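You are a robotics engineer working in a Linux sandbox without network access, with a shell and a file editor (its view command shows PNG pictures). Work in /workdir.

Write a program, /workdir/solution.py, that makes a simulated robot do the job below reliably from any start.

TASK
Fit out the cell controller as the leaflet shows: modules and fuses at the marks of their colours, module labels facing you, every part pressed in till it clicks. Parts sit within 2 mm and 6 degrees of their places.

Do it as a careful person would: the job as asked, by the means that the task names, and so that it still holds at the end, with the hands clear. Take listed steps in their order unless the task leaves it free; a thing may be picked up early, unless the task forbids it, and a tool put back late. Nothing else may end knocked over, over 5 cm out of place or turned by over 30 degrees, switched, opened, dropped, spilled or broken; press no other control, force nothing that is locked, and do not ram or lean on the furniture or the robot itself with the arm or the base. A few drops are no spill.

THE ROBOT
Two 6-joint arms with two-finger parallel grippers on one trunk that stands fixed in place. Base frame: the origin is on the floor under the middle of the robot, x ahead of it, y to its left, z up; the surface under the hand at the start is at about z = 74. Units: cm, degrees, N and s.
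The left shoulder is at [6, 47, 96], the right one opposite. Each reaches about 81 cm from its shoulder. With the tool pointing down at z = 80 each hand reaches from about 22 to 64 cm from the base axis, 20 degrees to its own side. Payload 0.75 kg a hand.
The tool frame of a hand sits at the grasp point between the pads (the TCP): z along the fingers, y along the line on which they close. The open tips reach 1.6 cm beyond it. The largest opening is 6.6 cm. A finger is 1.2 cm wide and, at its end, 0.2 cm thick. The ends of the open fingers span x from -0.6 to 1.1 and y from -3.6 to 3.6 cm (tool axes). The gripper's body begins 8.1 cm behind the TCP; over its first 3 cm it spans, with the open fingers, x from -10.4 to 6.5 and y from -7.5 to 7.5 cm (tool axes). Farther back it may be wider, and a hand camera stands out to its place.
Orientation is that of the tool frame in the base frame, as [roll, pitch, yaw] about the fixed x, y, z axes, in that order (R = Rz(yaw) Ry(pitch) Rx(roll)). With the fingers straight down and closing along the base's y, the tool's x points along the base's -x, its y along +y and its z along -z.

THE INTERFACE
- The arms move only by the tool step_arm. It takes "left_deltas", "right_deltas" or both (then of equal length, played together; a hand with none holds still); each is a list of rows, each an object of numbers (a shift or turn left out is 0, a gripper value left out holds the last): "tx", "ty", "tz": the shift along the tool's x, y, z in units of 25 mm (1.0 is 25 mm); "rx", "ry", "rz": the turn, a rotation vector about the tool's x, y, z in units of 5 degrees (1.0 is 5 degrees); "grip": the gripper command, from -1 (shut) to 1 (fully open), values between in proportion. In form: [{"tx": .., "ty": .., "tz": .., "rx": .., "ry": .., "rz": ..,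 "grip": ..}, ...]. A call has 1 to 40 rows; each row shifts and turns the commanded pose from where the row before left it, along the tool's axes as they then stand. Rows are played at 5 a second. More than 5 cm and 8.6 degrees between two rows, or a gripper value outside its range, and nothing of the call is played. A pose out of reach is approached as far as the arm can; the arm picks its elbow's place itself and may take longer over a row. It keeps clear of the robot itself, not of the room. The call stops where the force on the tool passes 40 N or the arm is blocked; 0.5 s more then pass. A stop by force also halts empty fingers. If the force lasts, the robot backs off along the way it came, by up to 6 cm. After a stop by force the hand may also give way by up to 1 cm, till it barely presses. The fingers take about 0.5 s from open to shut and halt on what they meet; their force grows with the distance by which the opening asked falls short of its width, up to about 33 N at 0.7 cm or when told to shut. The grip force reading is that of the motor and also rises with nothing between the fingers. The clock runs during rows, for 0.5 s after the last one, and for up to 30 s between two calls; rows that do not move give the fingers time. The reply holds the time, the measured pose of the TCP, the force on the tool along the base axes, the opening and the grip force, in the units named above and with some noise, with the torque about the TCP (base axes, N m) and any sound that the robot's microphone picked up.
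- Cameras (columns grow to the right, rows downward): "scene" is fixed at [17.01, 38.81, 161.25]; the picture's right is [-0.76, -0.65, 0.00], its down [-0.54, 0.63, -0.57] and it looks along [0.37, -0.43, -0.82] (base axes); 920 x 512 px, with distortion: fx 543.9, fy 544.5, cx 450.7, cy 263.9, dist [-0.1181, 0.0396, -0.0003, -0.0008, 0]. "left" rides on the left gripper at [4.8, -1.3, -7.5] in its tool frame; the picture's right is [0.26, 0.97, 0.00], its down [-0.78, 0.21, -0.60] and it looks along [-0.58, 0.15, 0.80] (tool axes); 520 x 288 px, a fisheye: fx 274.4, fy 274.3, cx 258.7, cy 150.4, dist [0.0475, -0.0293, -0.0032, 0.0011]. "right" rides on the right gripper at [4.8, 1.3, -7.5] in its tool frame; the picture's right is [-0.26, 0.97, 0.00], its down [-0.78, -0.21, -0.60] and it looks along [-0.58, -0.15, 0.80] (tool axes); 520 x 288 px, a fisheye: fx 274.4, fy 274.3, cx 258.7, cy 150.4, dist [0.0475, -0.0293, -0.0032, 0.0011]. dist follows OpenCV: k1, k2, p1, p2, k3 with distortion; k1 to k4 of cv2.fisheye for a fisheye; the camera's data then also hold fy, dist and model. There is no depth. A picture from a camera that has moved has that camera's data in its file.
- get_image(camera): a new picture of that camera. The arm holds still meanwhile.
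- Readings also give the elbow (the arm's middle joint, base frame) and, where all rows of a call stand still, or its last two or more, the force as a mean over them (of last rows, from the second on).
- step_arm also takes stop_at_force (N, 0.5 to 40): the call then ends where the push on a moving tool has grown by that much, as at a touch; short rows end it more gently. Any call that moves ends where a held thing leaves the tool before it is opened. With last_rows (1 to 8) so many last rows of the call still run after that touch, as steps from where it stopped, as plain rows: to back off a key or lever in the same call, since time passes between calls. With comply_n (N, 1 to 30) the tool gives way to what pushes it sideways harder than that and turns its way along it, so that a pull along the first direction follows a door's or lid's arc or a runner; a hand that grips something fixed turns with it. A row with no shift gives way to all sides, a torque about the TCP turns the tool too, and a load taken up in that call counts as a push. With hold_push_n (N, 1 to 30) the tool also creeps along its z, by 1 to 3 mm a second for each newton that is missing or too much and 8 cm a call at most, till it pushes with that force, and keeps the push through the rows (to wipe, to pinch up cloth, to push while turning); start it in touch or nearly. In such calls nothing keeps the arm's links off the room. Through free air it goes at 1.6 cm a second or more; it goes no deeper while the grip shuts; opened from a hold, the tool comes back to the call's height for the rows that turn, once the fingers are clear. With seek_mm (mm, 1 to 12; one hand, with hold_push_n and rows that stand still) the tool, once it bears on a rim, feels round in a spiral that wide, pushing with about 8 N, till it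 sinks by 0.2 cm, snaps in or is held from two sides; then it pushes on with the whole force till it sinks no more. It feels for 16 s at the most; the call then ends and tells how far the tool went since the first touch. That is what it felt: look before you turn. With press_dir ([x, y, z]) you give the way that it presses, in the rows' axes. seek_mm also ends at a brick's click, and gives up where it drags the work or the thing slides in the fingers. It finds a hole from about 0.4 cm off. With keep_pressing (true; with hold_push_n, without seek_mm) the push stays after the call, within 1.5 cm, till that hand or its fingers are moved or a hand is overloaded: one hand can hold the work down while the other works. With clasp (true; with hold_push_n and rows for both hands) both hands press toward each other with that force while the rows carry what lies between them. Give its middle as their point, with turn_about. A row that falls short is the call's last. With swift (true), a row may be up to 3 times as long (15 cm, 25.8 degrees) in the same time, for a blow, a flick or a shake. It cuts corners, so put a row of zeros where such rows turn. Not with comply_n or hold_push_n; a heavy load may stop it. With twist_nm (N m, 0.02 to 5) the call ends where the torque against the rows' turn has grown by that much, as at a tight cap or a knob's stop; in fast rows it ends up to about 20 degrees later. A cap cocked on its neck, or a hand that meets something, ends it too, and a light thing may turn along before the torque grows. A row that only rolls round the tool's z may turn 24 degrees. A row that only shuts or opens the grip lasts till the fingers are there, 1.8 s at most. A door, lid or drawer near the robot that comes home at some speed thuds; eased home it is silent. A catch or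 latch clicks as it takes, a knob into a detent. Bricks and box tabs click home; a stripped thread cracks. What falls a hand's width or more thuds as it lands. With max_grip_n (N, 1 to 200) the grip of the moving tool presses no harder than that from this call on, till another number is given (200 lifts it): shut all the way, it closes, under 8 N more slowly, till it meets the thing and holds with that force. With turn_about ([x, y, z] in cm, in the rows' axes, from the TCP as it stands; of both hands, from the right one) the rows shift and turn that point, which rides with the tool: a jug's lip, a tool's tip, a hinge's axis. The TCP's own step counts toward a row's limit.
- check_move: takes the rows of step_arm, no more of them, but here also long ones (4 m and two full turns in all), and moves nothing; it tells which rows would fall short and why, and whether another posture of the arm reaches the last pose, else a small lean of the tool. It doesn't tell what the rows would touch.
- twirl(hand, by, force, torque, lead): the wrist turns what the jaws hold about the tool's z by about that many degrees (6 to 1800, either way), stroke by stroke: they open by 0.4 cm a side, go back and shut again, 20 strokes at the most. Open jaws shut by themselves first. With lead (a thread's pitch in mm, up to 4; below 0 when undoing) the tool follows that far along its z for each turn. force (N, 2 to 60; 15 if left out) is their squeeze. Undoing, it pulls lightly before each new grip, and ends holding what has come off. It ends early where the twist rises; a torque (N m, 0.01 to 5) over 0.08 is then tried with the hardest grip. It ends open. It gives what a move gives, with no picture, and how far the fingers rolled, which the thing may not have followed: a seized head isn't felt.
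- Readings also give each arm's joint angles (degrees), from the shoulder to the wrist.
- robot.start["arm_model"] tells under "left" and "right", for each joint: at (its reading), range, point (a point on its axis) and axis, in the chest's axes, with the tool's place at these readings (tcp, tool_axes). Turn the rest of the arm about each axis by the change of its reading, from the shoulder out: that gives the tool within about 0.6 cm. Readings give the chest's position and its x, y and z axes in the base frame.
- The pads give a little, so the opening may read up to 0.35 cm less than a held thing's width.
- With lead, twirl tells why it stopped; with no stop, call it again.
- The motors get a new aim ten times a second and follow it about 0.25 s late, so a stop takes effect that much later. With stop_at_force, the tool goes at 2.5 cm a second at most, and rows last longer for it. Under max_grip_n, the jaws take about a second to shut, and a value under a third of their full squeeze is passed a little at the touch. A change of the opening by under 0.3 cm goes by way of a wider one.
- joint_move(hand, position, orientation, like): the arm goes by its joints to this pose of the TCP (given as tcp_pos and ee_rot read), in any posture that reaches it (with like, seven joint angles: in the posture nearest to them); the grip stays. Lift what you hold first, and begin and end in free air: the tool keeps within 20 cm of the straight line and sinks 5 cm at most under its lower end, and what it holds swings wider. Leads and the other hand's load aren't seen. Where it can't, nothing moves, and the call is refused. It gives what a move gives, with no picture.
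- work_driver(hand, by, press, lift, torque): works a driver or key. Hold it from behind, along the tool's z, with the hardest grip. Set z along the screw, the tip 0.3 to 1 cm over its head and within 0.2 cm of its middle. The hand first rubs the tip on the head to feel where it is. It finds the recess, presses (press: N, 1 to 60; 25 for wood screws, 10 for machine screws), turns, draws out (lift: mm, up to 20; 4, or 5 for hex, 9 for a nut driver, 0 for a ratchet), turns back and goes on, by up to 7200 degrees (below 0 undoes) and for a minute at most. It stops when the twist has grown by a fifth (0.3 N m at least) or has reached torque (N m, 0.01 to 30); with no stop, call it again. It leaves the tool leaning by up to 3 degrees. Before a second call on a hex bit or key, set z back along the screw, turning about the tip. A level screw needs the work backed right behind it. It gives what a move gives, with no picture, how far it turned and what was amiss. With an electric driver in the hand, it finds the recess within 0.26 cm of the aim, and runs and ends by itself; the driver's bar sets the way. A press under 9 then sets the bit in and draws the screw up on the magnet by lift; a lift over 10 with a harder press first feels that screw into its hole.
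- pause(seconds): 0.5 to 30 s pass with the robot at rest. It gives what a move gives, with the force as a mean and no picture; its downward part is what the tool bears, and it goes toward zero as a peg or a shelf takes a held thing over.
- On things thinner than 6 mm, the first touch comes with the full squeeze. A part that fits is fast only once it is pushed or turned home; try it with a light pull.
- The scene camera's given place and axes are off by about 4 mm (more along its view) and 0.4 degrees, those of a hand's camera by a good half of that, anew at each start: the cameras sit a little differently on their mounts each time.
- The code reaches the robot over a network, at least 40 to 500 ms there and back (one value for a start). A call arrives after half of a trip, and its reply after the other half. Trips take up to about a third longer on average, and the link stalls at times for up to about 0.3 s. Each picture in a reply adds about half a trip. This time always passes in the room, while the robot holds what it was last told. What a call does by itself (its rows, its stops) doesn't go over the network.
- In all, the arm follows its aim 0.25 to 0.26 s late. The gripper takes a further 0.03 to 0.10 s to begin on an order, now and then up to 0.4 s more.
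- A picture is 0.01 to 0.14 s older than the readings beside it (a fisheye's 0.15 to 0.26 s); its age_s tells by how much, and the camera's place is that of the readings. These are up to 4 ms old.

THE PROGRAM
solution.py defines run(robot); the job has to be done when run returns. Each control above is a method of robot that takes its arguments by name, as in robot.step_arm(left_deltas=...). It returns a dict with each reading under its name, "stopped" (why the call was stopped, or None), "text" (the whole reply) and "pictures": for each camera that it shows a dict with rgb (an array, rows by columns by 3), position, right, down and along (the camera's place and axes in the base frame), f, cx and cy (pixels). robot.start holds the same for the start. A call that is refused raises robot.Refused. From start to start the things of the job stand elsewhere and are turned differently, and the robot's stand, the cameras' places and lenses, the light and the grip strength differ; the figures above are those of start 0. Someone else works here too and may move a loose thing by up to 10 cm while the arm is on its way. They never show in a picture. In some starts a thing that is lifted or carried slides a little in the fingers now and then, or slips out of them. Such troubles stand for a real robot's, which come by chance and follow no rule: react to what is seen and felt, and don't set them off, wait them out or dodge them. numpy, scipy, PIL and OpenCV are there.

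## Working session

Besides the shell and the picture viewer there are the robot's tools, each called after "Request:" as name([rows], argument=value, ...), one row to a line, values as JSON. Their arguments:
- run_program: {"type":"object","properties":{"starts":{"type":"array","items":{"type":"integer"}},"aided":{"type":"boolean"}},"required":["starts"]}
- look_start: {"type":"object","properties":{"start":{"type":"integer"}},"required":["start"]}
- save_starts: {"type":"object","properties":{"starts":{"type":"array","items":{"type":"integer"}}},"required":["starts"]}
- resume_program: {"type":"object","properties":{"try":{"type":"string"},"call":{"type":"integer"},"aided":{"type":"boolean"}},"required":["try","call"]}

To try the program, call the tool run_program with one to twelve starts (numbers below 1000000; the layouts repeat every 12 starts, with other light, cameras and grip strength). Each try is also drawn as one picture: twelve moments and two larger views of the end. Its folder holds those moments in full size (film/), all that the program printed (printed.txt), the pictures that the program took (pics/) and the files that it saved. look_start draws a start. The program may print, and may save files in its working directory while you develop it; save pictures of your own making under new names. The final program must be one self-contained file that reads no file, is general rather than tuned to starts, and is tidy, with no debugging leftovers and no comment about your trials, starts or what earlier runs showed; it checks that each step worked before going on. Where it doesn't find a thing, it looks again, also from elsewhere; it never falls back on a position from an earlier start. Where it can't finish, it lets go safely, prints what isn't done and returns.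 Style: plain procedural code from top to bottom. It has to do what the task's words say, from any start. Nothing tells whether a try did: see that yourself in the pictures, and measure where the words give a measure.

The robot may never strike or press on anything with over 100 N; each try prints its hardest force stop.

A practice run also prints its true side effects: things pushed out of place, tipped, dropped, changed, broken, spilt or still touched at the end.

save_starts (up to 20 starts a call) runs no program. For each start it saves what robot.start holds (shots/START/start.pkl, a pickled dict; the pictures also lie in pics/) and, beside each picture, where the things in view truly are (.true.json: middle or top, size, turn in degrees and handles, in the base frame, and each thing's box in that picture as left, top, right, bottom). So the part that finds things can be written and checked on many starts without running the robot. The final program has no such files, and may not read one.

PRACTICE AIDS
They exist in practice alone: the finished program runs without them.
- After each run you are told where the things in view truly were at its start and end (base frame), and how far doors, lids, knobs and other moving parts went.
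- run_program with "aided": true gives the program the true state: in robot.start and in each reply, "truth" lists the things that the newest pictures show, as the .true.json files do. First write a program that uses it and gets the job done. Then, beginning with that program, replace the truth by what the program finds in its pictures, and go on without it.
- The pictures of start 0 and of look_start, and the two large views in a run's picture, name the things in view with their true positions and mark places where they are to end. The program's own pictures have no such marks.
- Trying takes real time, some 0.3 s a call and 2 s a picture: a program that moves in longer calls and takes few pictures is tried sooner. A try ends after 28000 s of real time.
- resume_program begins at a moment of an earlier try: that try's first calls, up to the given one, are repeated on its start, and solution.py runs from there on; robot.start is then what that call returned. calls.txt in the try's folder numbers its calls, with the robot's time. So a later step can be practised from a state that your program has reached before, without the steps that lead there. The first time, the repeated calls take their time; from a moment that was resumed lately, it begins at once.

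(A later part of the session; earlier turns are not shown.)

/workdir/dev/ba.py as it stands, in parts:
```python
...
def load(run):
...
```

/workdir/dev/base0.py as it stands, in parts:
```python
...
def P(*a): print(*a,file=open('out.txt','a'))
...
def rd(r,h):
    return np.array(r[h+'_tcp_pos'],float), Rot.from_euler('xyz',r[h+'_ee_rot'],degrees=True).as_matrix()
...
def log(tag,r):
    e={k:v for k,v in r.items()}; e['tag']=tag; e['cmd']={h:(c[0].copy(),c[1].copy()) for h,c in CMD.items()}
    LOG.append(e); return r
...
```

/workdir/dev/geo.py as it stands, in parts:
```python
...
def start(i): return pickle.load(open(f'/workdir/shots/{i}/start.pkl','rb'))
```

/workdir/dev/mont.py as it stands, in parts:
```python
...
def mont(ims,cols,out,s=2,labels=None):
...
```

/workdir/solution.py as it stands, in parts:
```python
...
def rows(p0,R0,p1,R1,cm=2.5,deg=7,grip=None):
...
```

```bash
cd /workdir/dev; cat ba.py; cat ba2.py; cat t3.py; cat t6.py; cat mont.py
```

```text
from vis0 import *
import pickle
PP=dict(pl=17,pw=28,pz=0.3,rx=3.5,rl=6.8,rw=23.4,rz=2.0,rz0=1.1,fx=3.55,fl=6.4,fw=4.2,hx=3.6,hl=4.6,hw=2.3,hz=1.1,gl=3.4,gw=1.2,pitch=4.6,
  sx=-4.3,sl=3.6,sw=2.8,sz=2.0,shl=2.2,shw=1.6,shz=1.1,sy0=9.2,sy1=4.6,sy2=0,sy3=-5.2,sy4=-9.6,fsx=-4.3,fsl=3.6,fsw=2.4,fsz=2.0,fhl=2.2,fhw=1.2,fhz=1.1,
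  sgl=1.3,sgw=0.8,fgl=1.3,fgw=0.5,mx=-7.2,ml=1.3,mw=2.9,my3=-5.2,my4=-9.6,px=0)
MODS=['power','network','input','drive','safety']
def plate(a):
    globals().update(a)
    B=block(px,0,pl,pw,0,pz,'plate')+block(rx,0,rl-0.1,rw-0.1,pz,rz0,'pit',1.3)
    for i,n in enumerate(MODS):
        y=(2-i)*pitch;y0=y-pitch/2 if i<4 else -rw/2;y1=y+pitch/2 if i else rw/2
        B+=ring(rx,(y0+y1)/2,rl,y1-y0,rz0,rz-0.02,'rail',[(hx,y,hl,hw)])+ring(fx,y,fl,fw,rz-0.02,rz,n,[(hx,y,hl,hw)])
        B+=liner(hx,y,hl,hw,hz+0.1,rz,'pit',1.4)+block(hx,y,gl,gw,hz+.1,hz+0.12,'gold')
    for y in (sy0,sy1,sy2):
        B+=ring(sx,y,sl,sw,pz,sz,'black',[(sx,y,shl,shw)])+liner(sx,y,shl,shw,shz,sz,'pit')+block(sx,y,sgl,sgw,shz,shz+.02,'gold')
    for y,m,c in ((sy3,my3,'red'),(sy4,my4,'blue')):
        B+=ring(fsx,y,fsl,fsw,pz,fsz,'black',[(fsx,y,fhl,fhw)])+liner(fsx,y,fhl,fhw,fhz,fsz,'pit')+block(fsx,y,fgl,fgw,fhz,fhz+.02,'gold')+block(mx,m,ml,mw,pz,pz+.02,c)
    return B
def load(run):
    L=pickle.load(open(f'/workdir/runs/{run}/log.pkl','rb'));V=[];last=None
    for e in L:
        if 'left_tcp_pos' in e: last=e
        if e['tag'].startswith('snap'):
            for c,p in e['pictures'].items(): V.append(dict(run=run,cam=c,p=p,rd=last,tag=e['tag'],truth=e.get('truth'),C=cam_pose(p)))
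    for c in('left','right'):
        ims=[v['p']['rgb'].max(2) for v in V if v['cam']==c and v['rd'][c+'_opening']>6.4]
        if not ims: continue
        m=(np.percentile(ims,85,axis=0)<85).astype(np.uint8);m=cv2.dilate(cv2.morphologyEx(m,cv2.MORPH_OPEN,np.ones((3,3))),np.ones((7,7)))
        for v in V:
            if v['cam']==c: v['mask']=m
    for v in V: v.setdefault('mask',None); v['img']=cv2.GaussianBlur(v['p']['rgb'].astype('f4'),(0,0),0.6)
    return V,L
def fit_cam(v,things,ks,reaches=(8,5,3,2,2),C=None):
    p=v['p'];C=v['C'] if C is None else C;C0=C
    for reach in reaches:
        S=[samples(p,C,things,k,v['mask']) for k in ks];s={f:np.concatenate([x[f] for x in S]) for f in S[0]}
        if len(s['X'])<20: return C,0,9
        off,w=match(v['img'],s,reach);tgt=s['uv']+off[:,None]*s['n']
        for it in range(4):
            r=((tgt-to_px(p,tr(inv(C),s['X'])))*s['n']).sum(1);J=-jac(p,C,s['X'],s['n'],C[:3,3])
            ww=w/(1+(r/(0.25*reach))**2)
            x=np.linalg.solve((J.T*ww)@J+np.diag([2,2,2,500,500,500.]),(J.T*ww)@r);C=move(C,x,C[:3,3])
    return C,int(((abs(r)<1)&(w>0)).sum()),((abs(r)<1)&(w>0)).mean()
from ba import *
import json,os
PP.update(mL=5.6,mW=3.0,mH=6.0,mF=0.8,mfl=4.4,mfw=2.1,slx=0.35,sll=3.4,slw=1.2,slz=5.1,lx=-2.3,ly=0.8,ll=0.5,lw=0.45,lbw=2.6,lb0=1.2,lb1=5.6,
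 c0=1.6,c1=-0.9,cl=1.3,cw=1.5,tL=3.8,tW=1.8,tH=2.5,tF=0.8,tfl=3.2,tfw=1.0,tp=0.6,tbl=0.4,tbw=0.35,
 rL=2.8,rW=2.2,rH=4.05,rB=1.15,rF=0.75,rfl=2.0,rfw=1.4,rll=1.2,rlw=0.8,uL=2.7,uW=1.5,uH=2.7,uF=0.8,ufl=2.0,ufw=0.9,
 xL=1.2,xW=1.4,xH=5.0,xC=4.4,xhl=0.5,xhw=0.4,xhy=0.32,xhx=0,oL=3.4,oW=8.0,oH=2.3)
def part(n,a):
    globals().update(a)
    if n=='plate': return plate(a)
    if n in MODS:
        H=[(c1,0,cl,cw),(c0,0,cl,cw)] if n=='network' else [(slx,0,sll,slw)]
        z=3.5 if n=='network' else slz
        B=block(0,0,mfl,mfw,0,mF,'pit')+block(0,0,mL,mW,mF,z,n)+ring(0,0,mL,mW,z,mH,n,H)
        for h in H: B+=liner(*h,z+.01,mH,n,0.3 if n=='network' else 0.5)
        for y in(-ly,0,ly): B+=block(lx,y,ll,lw,mH,mH+.06,'led')
        return B+block(-mL/2-.005,0,.01,lbw,lb0,lb1,'white',1.2)
    if n=='plug':
        B=block(0,0,tfl,tfw,0,tF,'green',.5)+block(0,0,tL,tW,tF,tH,'green')
        for i in range(6): B+=block((i-2.5)*tp,0,tbl,tbw,tH,tH+.06,'orange')
        return B
    if n=='relay': return block(0,0,rfl,rfw,0,rF,'pit')+block(0,0,rL,rW,rF,rB,'pit')+block(0,0,rL,rW,rB,rH,'orange')+block(0,0,rll,rlw,rH,rH+.025,'white')
    if n in('red','blue'): return block(0,0,ufl,ufw,0,uF,'gold',.7)+block(0,0,uL,uW,uF,uH,n)
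    if n=='fibre': return block(0,0,xL,xW,0,xC,'steel')+block(0,0,xL,xW,xC,xH,'purple')+block(xhx,xhy,xhl,xhw,xH,xH+.01,'pit')+block(xhx,-xhy,xhl,xhw,xH,xH+.01,'pit')
    if n=='holder': return block(0,0,oL,oW,0,oH,'black')
NAMES=['plate',*MODS,'plug','relay','red','blue','fibre','holder']
def truth(st):
    th={};out=[]
    for c in ['scene','left','right']:
        d=json.load(open(f'/workdir/shots/{st}/pics/000_{c}.true.json'))['things']
        for t in d: th[(t['name'],tuple(t['centre']))]=t
    fib=[]
    for (n,c),t in sorted(th.items()):
        k={'terminal':'plug','plug-in':'red'}.get(n.split()[0],n.split()[0])
        out.append([k,pose([c[0],c[1],t['foot_top_z'][0]],Rz(t['yaw']+90))])
        if k=='fibre': fib.append(out[-1][1])
    f=[o for o in out if o[0]=='red'];f[0][0]='blue'
    if st%12 in (2,5,7,11): f[0][0]='red';f[1][0]='blue'
    H=fib[0].copy();H[:3,3]=(fib[0][:3,3]+fib[1][:3,3])/2;H[2,3]=74
    return out+[['holder',H]]
if __name__=='__main__':
    if os.path.exists('ba2.pkl'): PP0,runs=pickle.load(open('ba2.pkl','rb'));PP.update(PP0)
    else:
        runs=[];M={n:build(part(n,PP)) for n in NAMES}
        for run,st,c in (('004_start0',0,(54.9,-6.6)),('004_start5',5,(56.8,-5.8)),('004_start9',9,(54.9,-6.0)),('005_start3',3,(55.5,-6.0))):
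            V,L=load(run);O=[['plate',pose([*c,74])]]+truth(st);things=[(M[n],T) for n,T in O];keep=[]
            for v in V:
                if v['cam']=='scene' or 'grip' in v['tag'] or 'fing' in v['tag']: continue
                ks=range(len(O))
                C=coarse(v['p'],v['img'],v['C'],things,ks,40,[-6,-3,0,3,6],v['mask'])
                v['F'],n,f=fit_cam(v,things,ks,C=C,reaches=(10,7,5,4))
                if f>0.3: keep.append(v)
                else: print('drop',run,n,f)
            runs.append((keep,O))
    keys=list(PP);import sys
    for it,reach in enumerate(eval(sys.argv[1])):
        M={n:build(part(n,PP)) for n in NAMES};DP={}
        for n in NAMES:
            DP[n]=[(j,d) for j,k in enumerate(keys) for d in [(build(part(n,{**PP,k:PP[k]+1e-3}),M[n]['counts'])['pts']-M[n]['pts'])*1e3] if abs(d).max()>0]
        N=len(keys)+sum(6*len(V)+3*len(O) for V,O in runs);A=np.zeros((N,N));b=np.zeros(N);o=len(keys);tot=[]
        A[range(o),range(o)]=30
        for k in('rx',): A[keys.index(k),keys.index(k)]=1e8
        for (V,O),st in zip(runs,(0,5,9,3)):
            things=[(M[n],T) for n,T in O];o0=o;o+=3*len(O);TT=[None]+truth(st)
            for k,(n,T) in enumerate(O):
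                i=o0+3*k+np.arange(3);w=np.array([1,1,1.]) if k==0 or n=='holder' else np.array([1e4,1e4,3e5]);A[i,i]+=w
                if k: T0=TT[k][1];b[i]+=w*np.r_[T0[:2,3]-T[:2,3],Rot.from_matrix(T0[:3,:3]@T[:3,:3].T).as_rotvec()[2]]
            for v in V:
                C=v['F'];ic=o+np.arange(6);o+=6;A[ic,ic]+=[2,2,2,500,500,500];nn=0
                for k,(n,T) in enumerate(O):
                    s=samples(v['p'],C,things,k,v['mask'])
                    if len(s['i'])<5: continue
                    r,w=match(v['img'],s,reach);ww=w/(1+(r/(0.25*reach))**2);tot+=list(r[w>0]);nn+=((abs(r)<1)&(w>0)).sum()
                    Jc=jac(v['p'],C,s['X'],s['n'],C[:3,3]);Jo=jac(v['p'],C,s['X'],s['n'],T[:3,3])[:,[0,1,5]];g=Jc[:,:3]@T[:3,:3]
                    J=np.column_stack([-Jc,Jo]+[(g*d[s['i']]).sum(1) for j,d in DP[n]]);i=np.r_[ic,o0+3*k+np.arange(3),[j for j,d in DP[n]]].astype(int)
                    A[np.ix_(i,i)]+=(J.T*ww)@J;b[i]+=(J.T*ww)@r
                v['n']=nn;v['cov']=np.linalg.inv(A[np.ix_(ic,ic)])
        x=np.linalg.solve(A,b);o=len(keys)
        for j,k in enumerate(keys): PP[k]+=x[j]
        for V,O in runs:
            for e in O: e[1]=move(e[1],np.array([x[o],x[o+1],0,0,0,x[o+2]]),e[1][:3,3]);o+=3
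            for v in V: v['F']=move(v['F'],x[o:o+6],v['F'][:3,3]);o+=6
        print(it,len(tot),np.median(np.abs(tot)).round(3),flush=True)
    print(' '.join(f'{k}={v:.2f}'+('?' if A[j,j]<3000 else '') for j,(k,v) in enumerate(PP.items())))
    for V,O in runs: print(O[0][1][:3,3].round(2),np.degrees(O[0][1][1,0]).round(2),(inv(O[-1][1])@[T for n,T in O if n=='fibre'][0])[:3,3].round(2))
    pickle.dump((PP,runs),open('ba2.pkl','wb'))
from ba2 import *
np.set_printoptions(linewidth=200,suppress=True,precision=2)
PP0,runs=pickle.load(open('ba2.pkl','rb'))
AM=pickle.load(open('../shots/0/start.pkl','rb'))['arm_model']
JI=[0,1,3,4,5,6]
def fk(h,q):
    m=AM[h];T=np.eye(4);ax=[];pt=[]
    for j in JI:
        a=np.array(m['axis'][j]);a/=np.linalg.norm(a);p=np.array(m['point'][j])+[0,0,96]
        ax.append(T[:3,:3]@a);pt.append(tr(T,p))
        R=Rot.from_rotvec(a*np.radians(q[j]-m['at'][j])).as_matrix();T=T@pose(p-R@p,R)
    return T@pose(np.array(m['tcp'])+[0,0,96],np.array(m['tool_axes']).T),np.array(ax),np.array(pt)
if __name__=='__main__':
  for (V,O),name in list(zip(runs,'0593'))[:3]:
    for h in('right','left'):
        W=[v for v in V if v['cam']==h and v['n']>700];Js=[];es=[];qs=[]
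        for v in W:
            q=v['rd'][h+'_joint angles'];T,ax,pt=fk(h,q);C=v['C'];F=v['F']
            e=np.r_[F[:3,3]-C[:3,3],Rot.from_matrix(F[:3,:3]@C[:3,:3].T).as_rotvec()]
            J=np.vstack([np.cross(ax,C[:3,3]-pt).T,ax.T])
            Js.append(J);es.append(e);qs.append(q)
        dq=np.array([np.degrees(np.linalg.solve(J,e)) for J,e in zip(Js,es)])
        print(name,h,'mean',dq.mean(0),'sd',dq.std(0))
        if name=='0':
            for d,q,v in zip(dq,qs,W): print('  ',d,np.array(q)[JI].round(0),v['n'])
from t3 import *
from base0 import rd
from scipy.optimize import least_squares
L=pickle.load(open('../runs/006_start5/log.pkl','rb'));AM.update(L[0]['arm_model'])
def ik(h,p,R,q):
    q=np.array(q,float)
    for i in range(8):
        T,ax,pt=fk(h,q);e=np.r_[p-T[:3,3],Rot.from_matrix(R@T[:3,:3].T).as_rotvec()]
        q[JI]+=np.degrees(np.linalg.solve(np.vstack([np.cross(ax,T[:3,3]-pt).T,ax.T]),e))
    return q[JI]
if __name__=='__main__':
  h='right';rows=[]
  for e in L[5:]:
    q=e[h+'_joint angles'];qm=ik(h,*rd(e,h),q);qc=ik(h,*e['cmd'][h],q);rows.append(np.r_[qc,qm])
    if len(rows)<58 and (len(rows)<6 or len(rows)%2): print(e['tag'][:2],e['cmd'][h][0],rd(e,h)[0]-e['cmd'][h][0],'e',qm-qc,'fk',np.abs(qm-np.array(q)[JI]).max().round(2),e[h+'_wrist_force'])
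  rows=np.array(rows);im=np.full((900,1700,3),255,np.uint8)
  for j in range(6):
    for a,(i0,i1) in enumerate(((0,83),(83,166))):
        r=rows[i0:i1];c=r[0,j];sc=60/max(1,np.abs(r[:,j]-c).max())
        for k,col in((0,(0,0,255)),(6,(255,0,0))):
            pts=np.c_[a*850+10*np.arange(len(r)),j*150+75-(r[:,j+k]-c)*sc].astype(np.int32);cv2.polylines(im,[pts],False,col,1,cv2.LINE_AA)
        cv2.putText(im,f'j{j} {60/sc:.1f}deg',(a*850,j*150+15),0,.5,(0,0,0))
  cv2.imwrite('../v/a.png',im)
import sys,cv2,numpy as np
def mont(ims,cols,out,s=2,labels=None):
    h=max(i.shape[0] for i in ims); w=max(i.shape[1] for i in ims)
    L=[]
    for k,i in enumerate(ims):
        c=np.zeros((h,w,3),np.uint8); c[:i.shape[0],:i.shape[1]]=i
        if s!=1: c=cv2.resize(c,None,fx=s,fy=s,interpolation=cv2.INTER_CUBIC)
        if labels: cv2.putText(c,str(labels[k]),(4,16),0,.5,(0,255,255),1)
        L.append(c)
    while len(L)%cols: L.append(L[0]*0)
    cv2.imwrite(out,np.vstack([np.hstack(L[i:i+cols]) for i in range(0,len(L),cols)]))
if __name__=='__main__':
    cols=int(sys.argv[1]); s=float(sys.argv[2]); fs=sys.argv[3:]
    ims=[cv2.imread(f[:-1] if f.endswith('r') else f) for f in fs]
    ims=[i[::-1,::-1] if f.endswith('r') else i for i,f in zip(ims,fs)]
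    mont(ims,cols,'/workdir/v/a.png',s,[f.split('/')[-1] for f in fs])
```

View /workdir/start0/pics/000_scene.png

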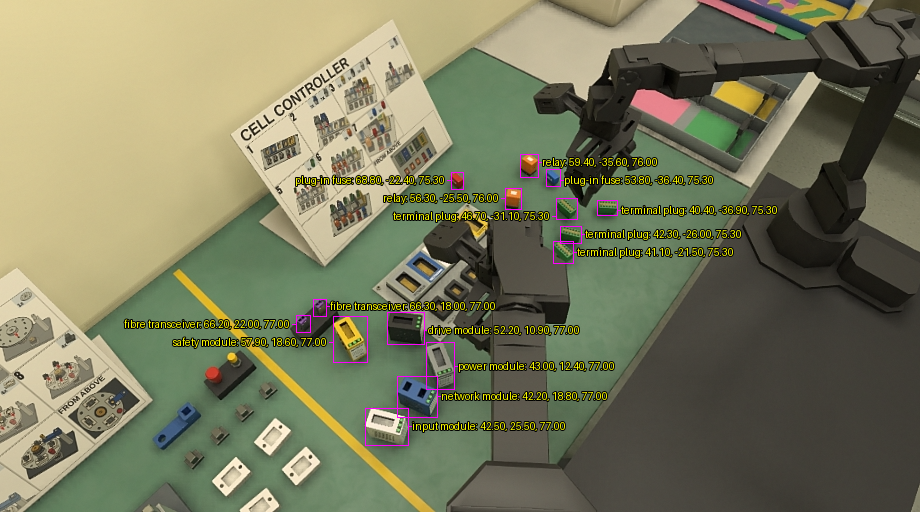

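```bash
cd /workdir/dev; cat fing.py; cat t5.py; python3 -c "
import pickle
s=pickle.load(open('../shots/0/start.pkl','rb'))
print(s.keys()); print(s['arm_model']); print({k:v for k,v in s['pictures']['left'].items() if k!='rgb'})
"; cat ../shots/0/pics/000_scene.true.json | head -c 1500
```

```text
from ba import *
from scipy.optimize import minimize, least_squares
from scipy.ndimage import binary_fill_holes, map_coordinates
from mont import mont
np.set_printoptions(linewidth=200,suppress=True,precision=2)
def mount(h):
    s=1 if h=='right' else -1
    u,_,vt=np.linalg.svd(np.array([[-s*.2588,.9659,0],[-.7761,-s*.208,-.5953],[-.575,-s*.154,.8035]]).T)
    return pose([4.8,s*1.3,-7.5],u@vt)
L=pickle.load(open('/workdir/runs/005_start3/log.pkl','rb'))
from base0 import rd
D=[];last=None
for e in L:
    if 'right_opening' in e: last=e
    if 'fing' in e['tag']:
        p=e['pictures']['right'];m=(p['rgb'].max(2)<110).astype('u1');m=cv2.morphologyEx(m,cv2.MORPH_OPEN,np.ones((3,3)))
        n,lab,st,_=cv2.connectedComponentsWithStats(m);m=np.isin(lab,[i for i in range(1,n) if st[i,4]>3000])
        D.append((p,last['right_opening'],m,inv(pose(*rd(last,'right')))@cam_pose(p)))
print(np.mean([d[3] for d in D],0).round(4))
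MT=np.mean([d[3] for d in D],0)
def hulls(x):
    b=x[:24].reshape(8,3);cx,cz,r,y0,y1=x[24:29];a=np.arange(10)*np.pi/5
    k=np.array([[cx+r*np.cos(t),y,cz+r*np.sin(t)] for t in a for y in(y0,y1)])
    base=np.array([[xx,y,z] for xx,z in((x[29],x[30]),(x[31],-8.1),(-1.5,-8.1),(-1.5,-6)) for y in(y0,y1)])
    return [b,k,base]
def mask(p,op,x,M,S=1):
    im=np.zeros((288*S,520*S),'u1')
    for s in(-1,1):
        for H in hulls(x):
            P=H*[1,s,1]+[0,s*op/2,0];t=np.linspace(0,1,6)[:,None,None,None];P=(P[:,None]*t+P[None]*(1-t)).reshape(-1,3)
            q=tr(inv(M),P);q=q[q[:,2]>0.3];u=(to_px(p,q)+.5)*S-.5
            cv2.fillConvexPoly(im,cv2.convexHull(np.rint(u*16).astype(np.int32)),1,shift=4)
    return im
if __name__=='__main__':
    x=np.array([-.4,0,1.6, .7,0,1.45, -1.5,.6,-6, 2.3,.4,-3.6, -1.4,2.0,-3, 2.3,2.0,-3.6, -.4,.1,1.6,.7,.1,1.45, 2.4,-4.9,.9,.6,2.3,2.3,-6,1.6])
    F=[(p,op,binary_fill_holes(np.pad(m,((0,1),(1,1)),constant_values=1)&~(np.abs(np.arange(522)-260)<8)[None]|np.pad(m,((0,1),(1,1))))[:-1,1:-1]&(m|(np.arange(288)>150)[:,None]&cv2.morphologyEx(m.astype('u1'),cv2.MORPH_CLOSE,np.ones((1,1)))>0),M) for p,op,m,M in D]
    def fill(m):
        m=m.copy();n,lab,st,_=cv2.connectedComponentsWithStats((~m).astype('u1'),connectivity=4)
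        for i in range(1,n):
            if st[i,4]<9000 and st[i,1]>120: m[lab==i]=True
        return m
    F=[(p,op,fill(m),M) for p,op,m,M in D[:7]]
    x0=x.copy()
    cost=lambda x,dy:sum((mask(p,op,x,pose([0,dy,0])@MT)!=m).sum() for p,op,m,M in F)+200*((x-x0)**2).sum()
    z=np.r_[x,0];c=cost(z[:-1],z[-1])
    for st in(.2,.2,.1,.1,.1,.05,.05,.05,.05,.02,.02):
        for j in range(len(z)):
            for s in(-1,1):
                while True:
                    z2=z.copy();z2[j]+=s*st;c2=cost(z2[:-1],z2[-1])
                    if c2<c: z,c=z2,c2
                    else: break
    print(c,z[:24].reshape(8,3),z[24:]);pickle.dump(z,open('fing.pkl','wb'))
    ims=[]
    for p,op,m,M in F[::2]:
        im=p['rgb'][:,:,::-1].copy();cv2.drawContours(im,cv2.findContours(mask(p,op,z[:-1],pose([0,z[-1],0])@MT),cv2.RETR_LIST,1)[0],-1,(0,0,255));ims.append(im)
    mont(ims,2,'../v/a.png',1.2)
    off=[]
    for i in range(12):
        s=pickle.load(open(f'../shots/{i}/start.pkl','rb'))
        for h in('left','right'):
            p=s['pictures'][h];m=fill(cv2.morphologyEx((p['rgb'][...,1]<70).astype('u1'),cv2.MORPH_OPEN,np.ones((5,5)))>0)
            f=lambda d:(mask(p,6.6,z[:-1],pose(d)@mount(h))!=m).sum()
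            r=minimize(f,np.zeros(3),method='Nelder-Mead',options=dict(initial_simplex=np.vstack([np.zeros(3),.2*np.eye(3)]),xatol=.01,fatol=5));off.append(r.x)
    print(np.median(off,0),np.std(off,0),np.array(off)[[0,1,10,11,18,19]])
from t4 import *
PP.update(PP0);m=build(plate(PP))
for (V,O),name in list(zip(runs,'0593'))[:3]:
    things=[(m,O[0][1])];A=[];E=[]
    for v in V:
        if v['n']<700: continue
        h=v['cam'];F,n,f=fit_cam(v,things,[0],C=v['F'],reaches=(5,4,3,2,2))
        if n<600: continue
        q=v['rd'][h+'_joint angles'];C=v['C']
        e=np.r_[F[:3,3]-C[:3,3],Rot.from_matrix(F[:3,:3]@C[:3,:3].T).as_rotvec()]
        J,M,Wd,tau=feats(h,q,C);a=np.zeros((6,30));o=0 if h=='left' else 12;a[:,o:o+12]=np.hstack([J,M]);a[:,24:]=Wd;A.append(a);E.append(e)
    A=np.array(A);E=np.array(E);r=np.radians
    sd=np.r_[([r(3)]*6+[.25]*3+[r(.25)]*3)*2,[1]*3,[r(.01),r(.01),r(1)]]
    w=1/np.array([.05]*3+[r(.12)]*3);AA=(A*w[None,:,None]).reshape(-1,30);x=np.linalg.solve(AA.T@AA+np.diag(1/sd**2),AA.T@(E*w).ravel())
    res=E-A@x;res[:,3:]=np.degrees(res[:,3:])
    print(name,len(A),'rms',np.sqrt((res**2).mean(0)).round(3),'plate',O[0][1][:3,3]-x[24:27],np.degrees(O[0][1][1,0]-x[29]).round(2))
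    for o in(0,12): print('   ',np.degrees(x[o:o+6]),x[o+6:o+9],np.degrees(x[o+9:o+12]))
dict_keys(['stopped', 'text', 'time_s', 'left_tcp_pos', 'left_ee_rot', 'left_wrist_force', 'left_ft_torque', 'left_opening', 'left_finger_force', 'left_joint angles', 'left_elbow', 'right_tcp_pos', 'right_ee_rot', 'right_wrist_force', 'right_ft_torque', 'right_opening', 'right_finger_force', 'right_joint angles', 'right_elbow', 'chest position', 'chest axes', 'pictures', 'arm_model'])
{'left': {'at': [53.14, 22.8, 0.0, 73.51, 0.03, 85.04, 52.8], 'range': [[-175.0, 175.0], [-104.0, 70.0], [0.0, 0.0], [2.0, 178.0], [-175.0, 175.0], [-105.0, 126.0], [-175.0, 175.0]], 'point': [[6.0, 47.0, -4.81], [6.0, 47.0, 0.0], [6.0, 47.0, 0.0], [16.27, 33.3, 25.35], [28.19, 17.4, 23.15], [34.15, 9.45, 22.05], [34.0, 9.64, 11.58]], 'axis': [[0.0, 0.0, -1.0], [0.8001, 0.5998, 0.0], [0.0, 0.0, 0.0], [0.8001, 0.5998, 0.0], [-0.5962, 0.7953, 0.11], [0.8001, 0.5999, -0.0006], [0.0146, -0.0185, 0.9997]], 'slides': [False, False, False, False, False, False, False], 'tcp': [33.87, 9.82, 2.08], 'tool_axes': [[-0.9999, 0.005, 0.0139], [0.0052, 0.9998, 0.0184], [-0.0138, 0.0185, -0.9997]]}, 'right': {'at': [42.69, 15.57, 0.0, 80.09, 0.04, 85.56, 42.43], 'range': [[-175.0, 175.0], [-104.0, 70.0], [0.0, 0.0], [2.0, 178.0], [-175.0, 175.0], [-105.0, 126.0], [-175.0, 175.0]], 'point': [[6.0, -47.0, -4.8], [6.0, -47.0, 0.0], [6.0, -47.0, 0.0], [16.13, -37.65, 27.3], [30.76, -24.16, 25.33], [38.08, -17.41, 24.34], [37.91, -17.55, 13.87]], 'axis': [[0.0, 0.0, 1.0], [-0.6781, 0.735, 0.0], [0.0, 0.0, 0.0], [-0.6781, 0.735, 0.0], [0.7314, 0.6748, -0.0986], [-0.678, 0.7351, 0.0007], [-0.0161, -0.0138, -0.9998]], 'slides': [False, False, False, False, False, False, False], 'tcp': [37.76, -17.68, 4.37], 'tool_axes': [[-0.9999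, -0.0037, 0.0153], [-0.0039, 0.9999, -0.0138], [-0.0153, -0.0138, -0.9998]]}}
{'position': array([ 29.25,   8.47, 105.47]), 'right': array([-0.2526,  0.9674,  0.0211]), 'down': array([0.7845, 0.192 , 0.5897]), 'along': array([ 0.5664,  0.1655, -0.8074]), 'f': 274.4, 'cx': 258.7, 'cy': 150.4, 'fy': 274.3, 'dist': array([ 0.0475, -0.0293, -0.0032,  0.0011]), 'model': 'fisheye', 'age_s': 0.177}
{"time_s": 0.0, "things": [{"name": "power module", "centre": [43.0, 12.4, 77.0], "size": [3.0, 5.6, 6.1], "yaw": -119.0, "tilt": 0, "foot_top_z": [74.0, 80.1], "box": [426, 342, 454, 389]}, {"name": "terminal plug", "centre": [41.1, -21.5, 75.3], "size": [1.8, 3.8, 2.6], "yaw": -103.0, "tilt": 0, "foot_top_z": [74.0, 76.6], "box": [553, 241, 573, 263]}, {"name": "network module", "centre": [42.2, 18.8, 77.0], "size": [3.0, 5.6, 6.1], "yaw": -74.0, "tilt": 0, "foot_top_z": [74.0, 80.1], "box": [397, 376, 437, 417]}, {"name": "input module", "centre": [42.5, 25.5, 77.0], "size": [3.0, 5.6, 6.1], "yaw": -64.0, "tilt": 0, "foot_top_z": [74.0, 80.1], "box": [365, 408, 408, 445]}, {"name": "terminal plug", "centre": [42.3, -26.0, 75.3], "size": [1.8, 3.8, 2.6], "yaw": -67.0, "tilt": 0, "foot_top_z": [74.0, 76.6], "box": [560, 226, 581, 243]}, {"name": "drive module", "centre": [52.2, 10.9, 77.0], "size": [3.0, 5.6, 6.1], "yaw": -57.0, "tilt": 0, "foot_top_z": [74.0, 80.1], "box": [387, 312, 424, 344]}, {"name": "terminal plug", "centre": [46.7, -31.1, 75.3], "size": [1.8, 3.8, 2.6], "yaw": -103.0, "tilt": 0, "foot_top_z": [74.0, 76.6], "box": [556, 198, 577, 219]}, {"name": "safety module", "centre": [57.9, 18.6, 77.0], "size": [3.0, 5.6, 6.1], "yaw": -106.0, "tilt": 0, "foot_top_z": [74.0, 80.1], "box": [333, 316, 367, 362]}, {"name": "terminal plug", "centre": [40.4, -36.9, 75.3], "size":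 [1.8, 3.8, 2.6], "yaw": -53.0, "tilt": 0, "foot_top_z": [74.0, 76.6], "box": [597, 200, 617
```

```bash
cd /workdir/dev; cat > t7.py <<'E'
import numpy as np,pickle
from scipy.spatial.transform import Rotation as Rot
from base0 import rd
np.set_printoptions(linewidth=200,suppress=True,precision=2)
for i in range(12):
    s=pickle.load(open(f'../shots/{i}/start.pkl','rb'));o=[]
    for h in('left','right'):
        m=s['arm_model'][h];P=np.array(m['point']);u=P[3]-P[1]
        o+=[*P[1],np.linalg.norm(u),np.degrees(np.arctan2(np.hypot(u[0],u[1]),u[2]))-m['at'][1],np.linalg.norm(P[5]-P[3]),np.linalg.norm(np.array(m['tcp'])-P[5])]
    if i<4: print(np.array(o),s['chest position'],s['chest axes'][0])
L=pickle.load(open('../runs/006_start5/log.pkl','rb'))
S=np.array([6,-47,96.]);U,F,H,B=30.594,30,20,np.radians(11.31)
def ry(a): return Rot.from_euler('y',a).as_matrix()
def rz(a): return Rot.from_euler('z',a).as_matrix()
def ik(p,R):
    w=p-H*R[:,2]-S;a0=np.arctan2(w[1],w[0]);d=np.linalg.norm(w);b=np.arccos((d*d-U*U-F*F)/2/U/F)
    a1=np.arctan2(np.hypot(w[0],w[1]),w[2])-np.arctan2(F*np.sin(b),U+F*np.cos(b))-B;a2=b+B
    M=(rz(a0)@ry(a1+a2)).T@R
    return np.array([a0,a1,a2,np.arctan2(M[1,2],M[0,2]),np.arccos(M[2,2]),np.arctan2(M[2,1],-M[2,0])])
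def J(q):
    R0=rz(q[0]);e=S+U*(R0@ry(q[1]+B))[:,2];R2=R0@ry(q[1]+q[2]);w=e+F*R2[:,2];R3=R2@rz(q[3]);R4=R3@ry(q[4]);t=w+H*R4[:,2]
    ax=np.array([[0,0,1],R0[:,1],R0[:,1],R2[:,2],R3[:,1],R4[:,2]]);pt=np.array([S,S,e,w,w,w])
    return np.vstack([np.cross(ax,t-pt).T/100,ax.T])
E=[];T=[];Q=[]
for e in L[5:]:
    q=ik(*rd(e,'right'));c=ik(*e['cmd']['right']);Q.append(np.degrees(q)-np.array(e['right_joint angles'])[[0,1,3,4,5,6]])
    E.append(c-q);T.append(J(q).T@np.r_[e['right_wrist_force'],e['right_ft_torque']])
E=np.array(E);T=np.array(T);print('ik-read',np.mean(Q,0),np.std(Q,0))
for j in range(6):
    for sl in(slice(0,83),slice(83,166)):
        k=np.polyfit(E[sl,j],T[sl,j],1);print(j,k,np.corrcoef(E[sl,j],T[sl,j])[0,1].round(2),np.degrees(np.percentile(E[sl,j],[3,50,97])),np.percentile(T[sl,j],[3,50,97]))
print(L[10]['text'])
E
python3 t7.py
```

```text
[  6.    47.     0.    30.59  11.24  29.99  19.98   6.   -47.     0.    30.58  11.22  30.    19.97] [0.0, 0.0, 96.0] [1.0, 0.0004, 0.0]
[  6.    47.     0.    30.58  11.23  30.    19.98   6.   -47.     0.    30.58  11.22  30.    19.97] [-0.01, -0.0, 96.0] [1.0, 0.0, 0.0]
[  6.    47.     0.    30.58  11.23  30.01  19.98   6.   -47.     0.    30.58  11.22  30.    19.98] [0.01, -0.01, 96.02] [1.0, 0.0, 0.0]
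[  6.    47.     0.    30.59  11.23  30.    19.98   6.   -47.     0.    30.59  11.23  29.99  19.97] [0.0, -0.01, 96.01] [1.0, 0.0004, 0.0]
ik-read [ 0.01 -0.13  0.14  0.05  0.02  0.03] [0.03 0.05 0.08 0.06 0.07 0.07]
0 [-48.14   0.01] -0.21 [-0.35  0.08  0.29] [-1.13 -0.21  1.52]
0 [-25.77   0.06] -0.2 [-0.31  0.05  0.32] [-0.74  0.06  0.75]
1 [-16.52  -0.1 ] -0.42 [-2.24 -0.84  0.09] [-1.18  0.17  1.04]
1 [-22.6   -0.02] -0.54 [-1.53 -0.65  0.41] [-0.91  0.3   1.12]
2 [-62.03   1.23] -0.69 [-0.09  1.04  2.04] [-1.28  0.52  1.35]
2 [-98.91   0.65] -0.87 [-0.32  0.57  1.1 ] [-1.29 -0.34  1.53]
3 [20.16  0.19] 0.55 [-0.79 -0.43 -0.06] [-0.26  0.05  0.26]
3 [28.02  0.22] 0.58 [-0.71 -0.45 -0.21] [-0.17 -0.01  0.24]
4 [109.99   1.43] 0.43 [-1.11 -0.71 -0.38] [-1.52  0.33  1.25]
4 [113.7    0.77] 0.57 [-0.76 -0.45 -0.13] [-0.91 -0.25  0.86]
5 [-2.31  0.02] -0.55 [-0.18  0.39  0.96] [-0.05  0.    0.04]
5 [-2.71  0.03] -0.42 [0.12 0.52 0.88] [-0.04  0.01  0.06]
time_s: 22.7
left_tcp_pos: [34.98, 34.89, 99.83]
left_ee_rot: [-179.5, -0.6, -179.9]
left_wrist_force: [2.2, -1.5, 0.5]
left_ft_torque: [0.01, 0.02, 0.03]
left_opening: 6.6
left_finger_force: 0.1
left_joint angles: [22.2, -6.9, 0.0, 109.8, 0.7, 77.5, 22.1]
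left_elbow: [8.21, 46.06, 126.34]
right_tcp_pos: [58.17, -3.14, 85.91]
right_ee_rot: [179.8, -49.8, -0.4]
right_wrist_force: [-2.4, -2.8, 0.3]
right_ft_torque: [0.04, -0.02, 0.0]
right_opening: 6.58
right_finger_force: 0.0
right_joint angles: [50.0, 57.9, 0.0, 47.8, -50.3, 50.2, -104.3]
right_elbow: [24.29, -25.04, 107.05]
right joints allow a turn about the tool's z of: [280.0, -70.0]
chest position: [-0.01, 0.01, 96.01]
chest axes: [[1.0, 0.0, 0.0], [0.0, 1.0, 0.0], [0.0, 0.0, 1.0]]
```

```bash
cd /workdir/dev; ls ../runs/004_start5/pics | head -20; python3 - <<'E'
import pickle,numpy as np,cv2
from mont import mont
ims=[]
for run,idx in(('004_start5',(3,20,30,45)),('004_start9',(10,25,35,40))):
    L=[e for e in pickle.load(open(f'../runs/{run}/log.pkl','rb')) if e['tag'].startswith('snap')]
    for i in idx: ims.append(list(L[i]['pictures'].values())[0]['rgb'][:288,:520,::-1])
mont(ims,3,'../v/a.png',1)
E
```

```text
000_left.json
000_left.png
000_right.json
000_right.png
000_scene.json
000_scene.png
010_scene.json
010_scene.png
015_right.json
015_right.png
020_right.json
020_right.png
024_right.json
024_right.png
029_right.json
029_right.png
034_right.json
034_right.png
039_right.json
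039_right.png
```

View /workdir/v/a.png

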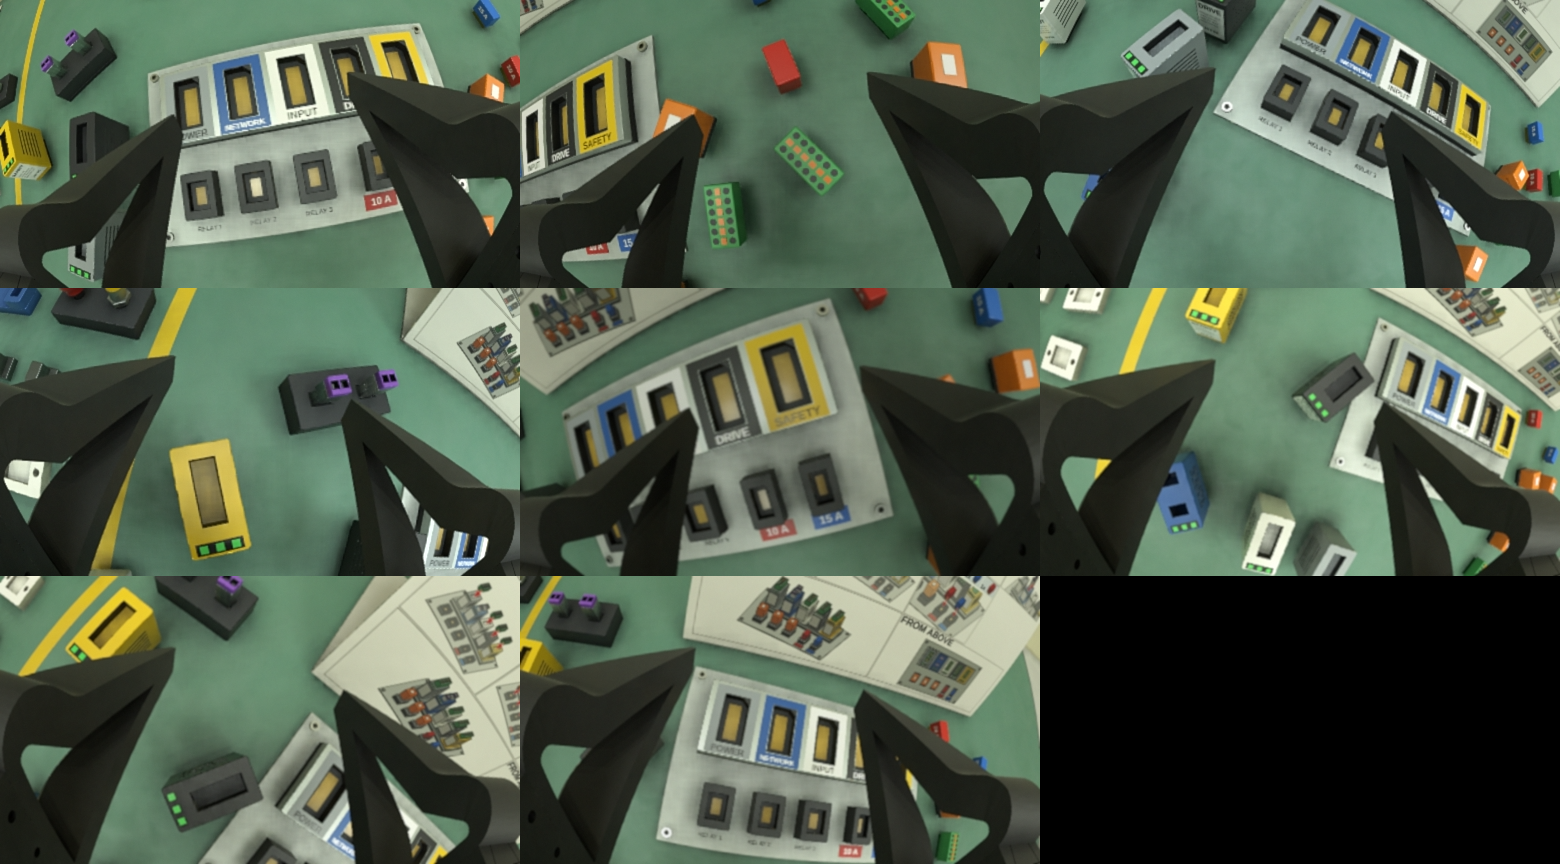

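```bash
mkdir -p /workdir/src; cd /workdir/src; cat > a_head.py <<'E'
"""Fits out the cell controller: modules, transceivers, terminal plugs, relays and fuses.

Lengths are in cm and angles in radians unless a name or a comment says otherwise.
A pose is a 4 x 4 matrix. A part's frame lies in the middle of its foot, with z up
and x pointing away from the robot when the part sits in its place.
"""
import cv2
import numpy as np
from scipy.spatial.transform import Rotation

DEG = np.pi / 180
X, Y, Z = np.eye(3)


# ---------------------------------------------------------------- poses

def pose(position=(0, 0, 0), rotation=np.eye(3)):
    out = np.zeros(np.shape(rotation)[:-2] + (4, 4))
    out[..., :3, :3], out[..., :3, 3], out[..., 3, 3] = rotation, position, 1
    return out


def inverse(T):
    return pose(-T[:3, :3].T @ T[:3, 3], T[:3, :3].T)


def apply(T, points):
    return points @ np.swapaxes(T[..., :3, :3], -1, -2) + (T[:3, 3] if T.ndim == 2 else T[:, None, :3, 3])


def turn(axis, angle):
    return Rotation.from_rotvec(np.multiply.outer(angle, axis)).as_matrix()


def rotvec(R):
    return Rotation.from_matrix(R).as_rotvec()


def shifted(T, step):
    return pose(T[:3, 3] + step, T[:3, :3])


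def nudged(T, twist, about):
    """T after a shift and a turn about a point, both given along the base axes."""
    R = turn(twist[3:], 1.0)
    return pose(about + twist[:3] - R @ about, R) @ T


def difference(A, B):
    """The shift and the turn, along the base axes, that lead from B to A."""
    return np.r_[A[:3, 3] - B[:3, 3], rotvec(A[:3, :3] @ B[:3, :3].T)]


def yaw_of(T):
    return np.arctan2(T[1, 0] - T[0, 1], T[0, 0] + T[1, 1])


def lean_of(T):
    return np.arccos(np.clip(T[2, 2], -1, 1))


def unit(v):
    return v / (np.linalg.norm(v, axis=-1, keepdims=True) + 1e-9)


def wrapped(angle):
    return (angle + np.pi) % (2 * np.pi) - np.pi


E
cat > d_kin.py <<'E'
# ---------------------------------------------------------------- arm kinematics

def make_arm(robot, side):
    """The state of one arm. Joint angles are signed as on the right arm."""
    model, start = robot.start['arm_model'][side], robot.start
    points = np.array(model['point'], float)
    upper = points[3] - points[1]
    sign = 1 if side == 'right' else -1
    signs = np.array([sign, 1, 1, sign, 1, sign])
    limits = np.sort(np.array(model['range'])[JOINTS] * signs[:, None]) * DEG
    axes = [[-sign * .2588, .9659, 0], [-.7761, -sign * .208, -.5953], [-.575, -sign * .154, .8035]]
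    arm = dict(side=side, sign=sign, low=limits[:, 0], high=limits[:, 1],
               shoulder=points[1] + start['chest position'], upper=np.linalg.norm(upper),
               bend=np.arctan2(np.hypot(*upper[:2]), upper[2]) - model['at'][1] * DEG,
               fore=np.linalg.norm(points[5] - points[3]), hand=np.linalg.norm(model['tcp'] - points[5]),
               mount=pose([4.8, sign * 1.3, -7.5], Rotation.from_matrix(np.transpose(axes)).as_matrix()),
               offset=np.zeros(6), mount_error=np.eye(4), lead=np.zeros(6), held=None, grip=1.0,
               read=np.array(start[side + '_joint angles'])[JOINTS] * signs * DEG)
    take_reading(arm, start)
    arm['command'] = arm['read'].copy()
    return arm


def chain(arm, q):
    """The tool's pose, and each joint's axis and a point on it, for one or many joint vectors."""
    q = np.moveaxis(q, -1, 0)
    waist = turn(Z, q[0])
    elbow = arm['shoulder'] + arm['upper'] * (waist @ turn(Y, q[1] + arm['bend']))[..., 2]
    fore = waist @ turn(Y, q[1] + q[2])
    wrist = elbow + arm['fore'] * fore[..., 2]
    hand = fore @ turn(Z, q[3]) @ turn(Y, q[4])
    shoulder = arm['shoulder'] + 0 * wrist
    axes = np.stack([Z + 0 * wrist, waist[..., 1], waist[..., 1], fore[..., 2], hand[..., 1], hand[..., 2]], -2)
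    pivots = np.stack([shoulder, shoulder, elbow, wrist, wrist, wrist], -2)
    return pose(wrist + arm['hand'] * hand[..., 2], hand @ turn(Z, q[5])), axes, pivots


def forward(arm, q):
    return chain(arm, q)[0]


def jacobian(arm, q, point):
    _, axes, pivots = chain(arm, q)
    return np.vstack([np.cross(axes, point - pivots).T, axes.T])


def solve_joints(arm, T, near=None):
    """Joint vectors for one or many tool poses, with the wrist bent the way that `near` has it."""
    to_wrist = T[..., :3, 3] - arm['hand'] * T[..., :3, 2] - arm['shoulder']
    x, y, z = np.moveaxis(to_wrist, -1, 0)
    a, b = arm['upper'], arm['fore']
    elbow = np.arccos(np.clip((x * x + y * y + z * z - a * a - b * b) / (2 * a * b), -1, 1))
    waist = np.arctan2(y, x)
    lift = np.arctan2(np.hypot(x, y), z) - np.arctan2(b * np.sin(elbow), a + b * np.cos(elbow))
    rest = np.swapaxes(turn(Z, waist) @ turn(Y, lift + elbow), -1, -2) @ T[..., :3, :3]
    way = 1 if near is None or near[4] >= 0 else -1
    roll = np.arctan2(way * rest[..., 1, 2], way * rest[..., 0, 2])
    pitch = way * np.arccos(np.clip(rest[..., 2, 2], -1, 1))
    spin = np.arctan2(way * rest[..., 2, 1], -way * rest[..., 2, 0])
    q = np.stack([waist, lift - arm['bend'], elbow + arm['bend'], roll, pitch, spin], -1)
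    return q if near is None else near + wrapped(q - near)


def take_reading(arm, reply):
    side = arm['side']
    rotation = Rotation.from_euler('xyz', reply[side + '_ee_rot'], degrees=True).as_matrix()
    arm['read'] = solve_joints(arm, pose(reply[side + '_tcp_pos'], rotation), arm['read'])
    arm['opening'] = reply[side + '_opening']
    arm['force'] = np.array(reply[side + '_wrist_force'], float)


E
cat > /workdir/dev/exp1.py <<'E'
import pickle
JOINTS=[0,1,3,4,5,6]
def toolR(pitch,az=0,flip=True):
    t=pitch*DEG;z=np.array([np.sin(t),0,-np.cos(t)]); y=np.array([0,-1. if flip else 1.,0])
    return turn(Z,az*DEG)@np.array([np.cross(y,z),y,z]).T
LOG=[]
def send(robot,arm,qs,tag='',grip=None,**kw):
    Ts=forward(arm,np.array([arm['command'],*qs]));rows=[]
    for A,B in zip(Ts,Ts[1:]):
        D=inverse(A)@B;v=np.r_[D[:3,3]/2.5,rotvec(D[:3,:3])/(5*DEG)]
        rows.append(dict(zip(('tx','ty','tz','rx','ry','rz'),map(float,v))))
        if grip is not None: rows[-1]['grip']=grip
    for i in range(0,len(rows),40): r=robot.step_arm(**{arm['side']+'_deltas':rows[i:i+40]},**kw)
    arm['command']=np.array(qs[-1]);rec(arm,r,tag);return r
def rec(arm,r,tag):
    take_reading(arm,r);LOG.append(dict(tag=tag,cmd=arm['command'].copy(),q=arm['read'].copy(),r=r))
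def jm(robot,arm,T,tag='jm'):
    q=solve_joints(arm,T);like=np.insert(q/DEG*[arm['sign'],1,1,arm['sign'],1,arm['sign']],2,0)
    r=robot.joint_move(hand=arm['side'],position=T[:3,3].tolist(),orientation=Rotation.from_matrix(T[:3,:3]).as_euler('xyz',degrees=True).tolist(),like=like.tolist())
    arm['command']=q;arm['read']=q;rec(arm,r,tag)
def line(robot,arm,T,n,tag='line',**kw):
    return send(robot,arm,np.linspace(arm['command'],solve_joints(arm,T,arm['command']),n+1)[1:],tag,**kw)
def run(robot):
    L,R=make_arm(robot,'left'),make_arm(robot,'right')
    jm(robot,L,pose([35,40,100],toolR(0,0,False)))
    try:
      for T in (pose([58,-2,90],toolR(45)),pose([42,-5,88],toolR(20))):
        jm(robot,R,T);q0=R['command'].copy()
        for i in range(2): rec(R,robot.pause(seconds=2),'pause')
        amp=np.array([.12,.3,.25,.25,.15,.25])*DEG
        for k in [*range(1,8),*range(6,-8,-1),*range(-6,1)]: send(robot,R,[q0+k*amp],'stair')
        send(robot,R,[q0+7*amp]*2,'jump')
        for i in range(4): rec(R,robot.pause(seconds=1+2*i),'pause')
        jm(robot,R,T)
      K=np.array([43,265,227,10.4,37,10.4])
      for th in (45,):
        line(robot,R,pose([42,-5,84],toolR(th)),10,grip=-1)
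        for z in np.arange(80,73.9,-.5): line(robot,R,pose([42,-5,z],toolR(th)),2,'down')
        q0=R['command'].copy();J=jacobian(R,R['read'],forward(R,R['read'])[:3,3])
        for F in (2,4,6,9,12,15,18,21,24,18,12,6,0):
            r=send(robot,R,[q0+J[2]/100*-F/K]*3,f'press {F}')
            if r['stopped']: break
        line(robot,R,pose([42,-5,84],toolR(th)),10)
    finally: pickle.dump(LOG,open('log.pkl','wb'))
E
cat a_head.py d_kin.py ../dev/exp1.py > ../solution.py
```

```text
(no output)
```

Request:
run_program(starts=[5], aided=true)

```text
start 5: the program ran to its end; ended at 140 s after 96 calls; force stops 1, the hardest at 45 N; side effects: none; picture: runs/007_start5/film.png
truly, at the start (base frame, cm): power module middle [48.3, 12.5, 77.0], turned -106.0 degrees; terminal plug middle [49.3, -24.0, 75.3], turned -96.0 degrees; network module middle [39.6, 10.4, 77.0], turned -87.0 degrees; input module middle [48.7, 28.6, 77.0], turned -72.0 degrees; terminal plug middle [35.3, -26.2, 75.3], turned -110.0 degrees; drive module middle [55.9, 11.5, 77.0], turned -91.0 degrees; terminal plug middle [51.3, -29.6, 75.3], turned -58.0 degrees; safety module middle [58.3, 24.1, 77.0], turned -64.0 degrees; terminal plug middle [59.9, -37.0, 75.3], turned -67.0 degrees; fibre transceiver middle [66.6, 18.4, 77.0], turned -64.0 degrees; fibre transceiver middle [68.3, 14.8, 77.0], turned -64.0 degrees; relay middle [54.8, -22.8, 76.0], turned -122.0 degrees; relay middle [43.9, -18.3, 76.0], turned -99.0 degrees; relay middle [54.5, -38.5, 76.0], turned -103.0 degrees; plug-in fuse middle [57.3, -29.4, 75.3], turned -82.0 degrees; plug-in fuse middle [64.4, -29.1, 75.3], turned -79.0 degrees
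truly, at the end (base frame, cm): power module middle [48.3, 12.5, 77.0], turned -106.0 degrees; terminal plug middle [49.3, -24.0, 75.3], turned -96.0 degrees; network module middle [39.6, 10.4, 77.0], turned -87.0 degrees; input module middle [48.7, 28.6, 77.0], turned -72.0 degrees; terminal plug middle [35.3, -26.2, 75.3], turned -110.0 degrees; drive module middle [55.9, 11.5, 77.0], turned -91.0 degrees; terminal plug middle [51.3, -29.6, 75.3], turned -58.0 degrees; safety module middle [58.3, 24.1, 77.0], turned -64.0 degrees; terminal plug middle [59.9, -37.0, 75.3], turned -67.0 degrees; fibre transceiver middle [66.6, 18.4, 77.0], turned -64.0 degrees; fibre transceiver middle [68.3, 14.8, 77.0], turned -64.0 degrees; relay middle [54.8, -22.8, 76.0], turned -122.0 degrees; relay middle [43.9, -18.3, 76.0], turned -99.0 degrees; relay middle [54.5, -38.5, 76.0], turned -103.0 degrees; plug-in fuse middle [57.3, -29.4, 75.3], turned -82.0 degrees; plug-in fuse middle [64.4, -29.1, 75.3], turned -79.0 degrees
```

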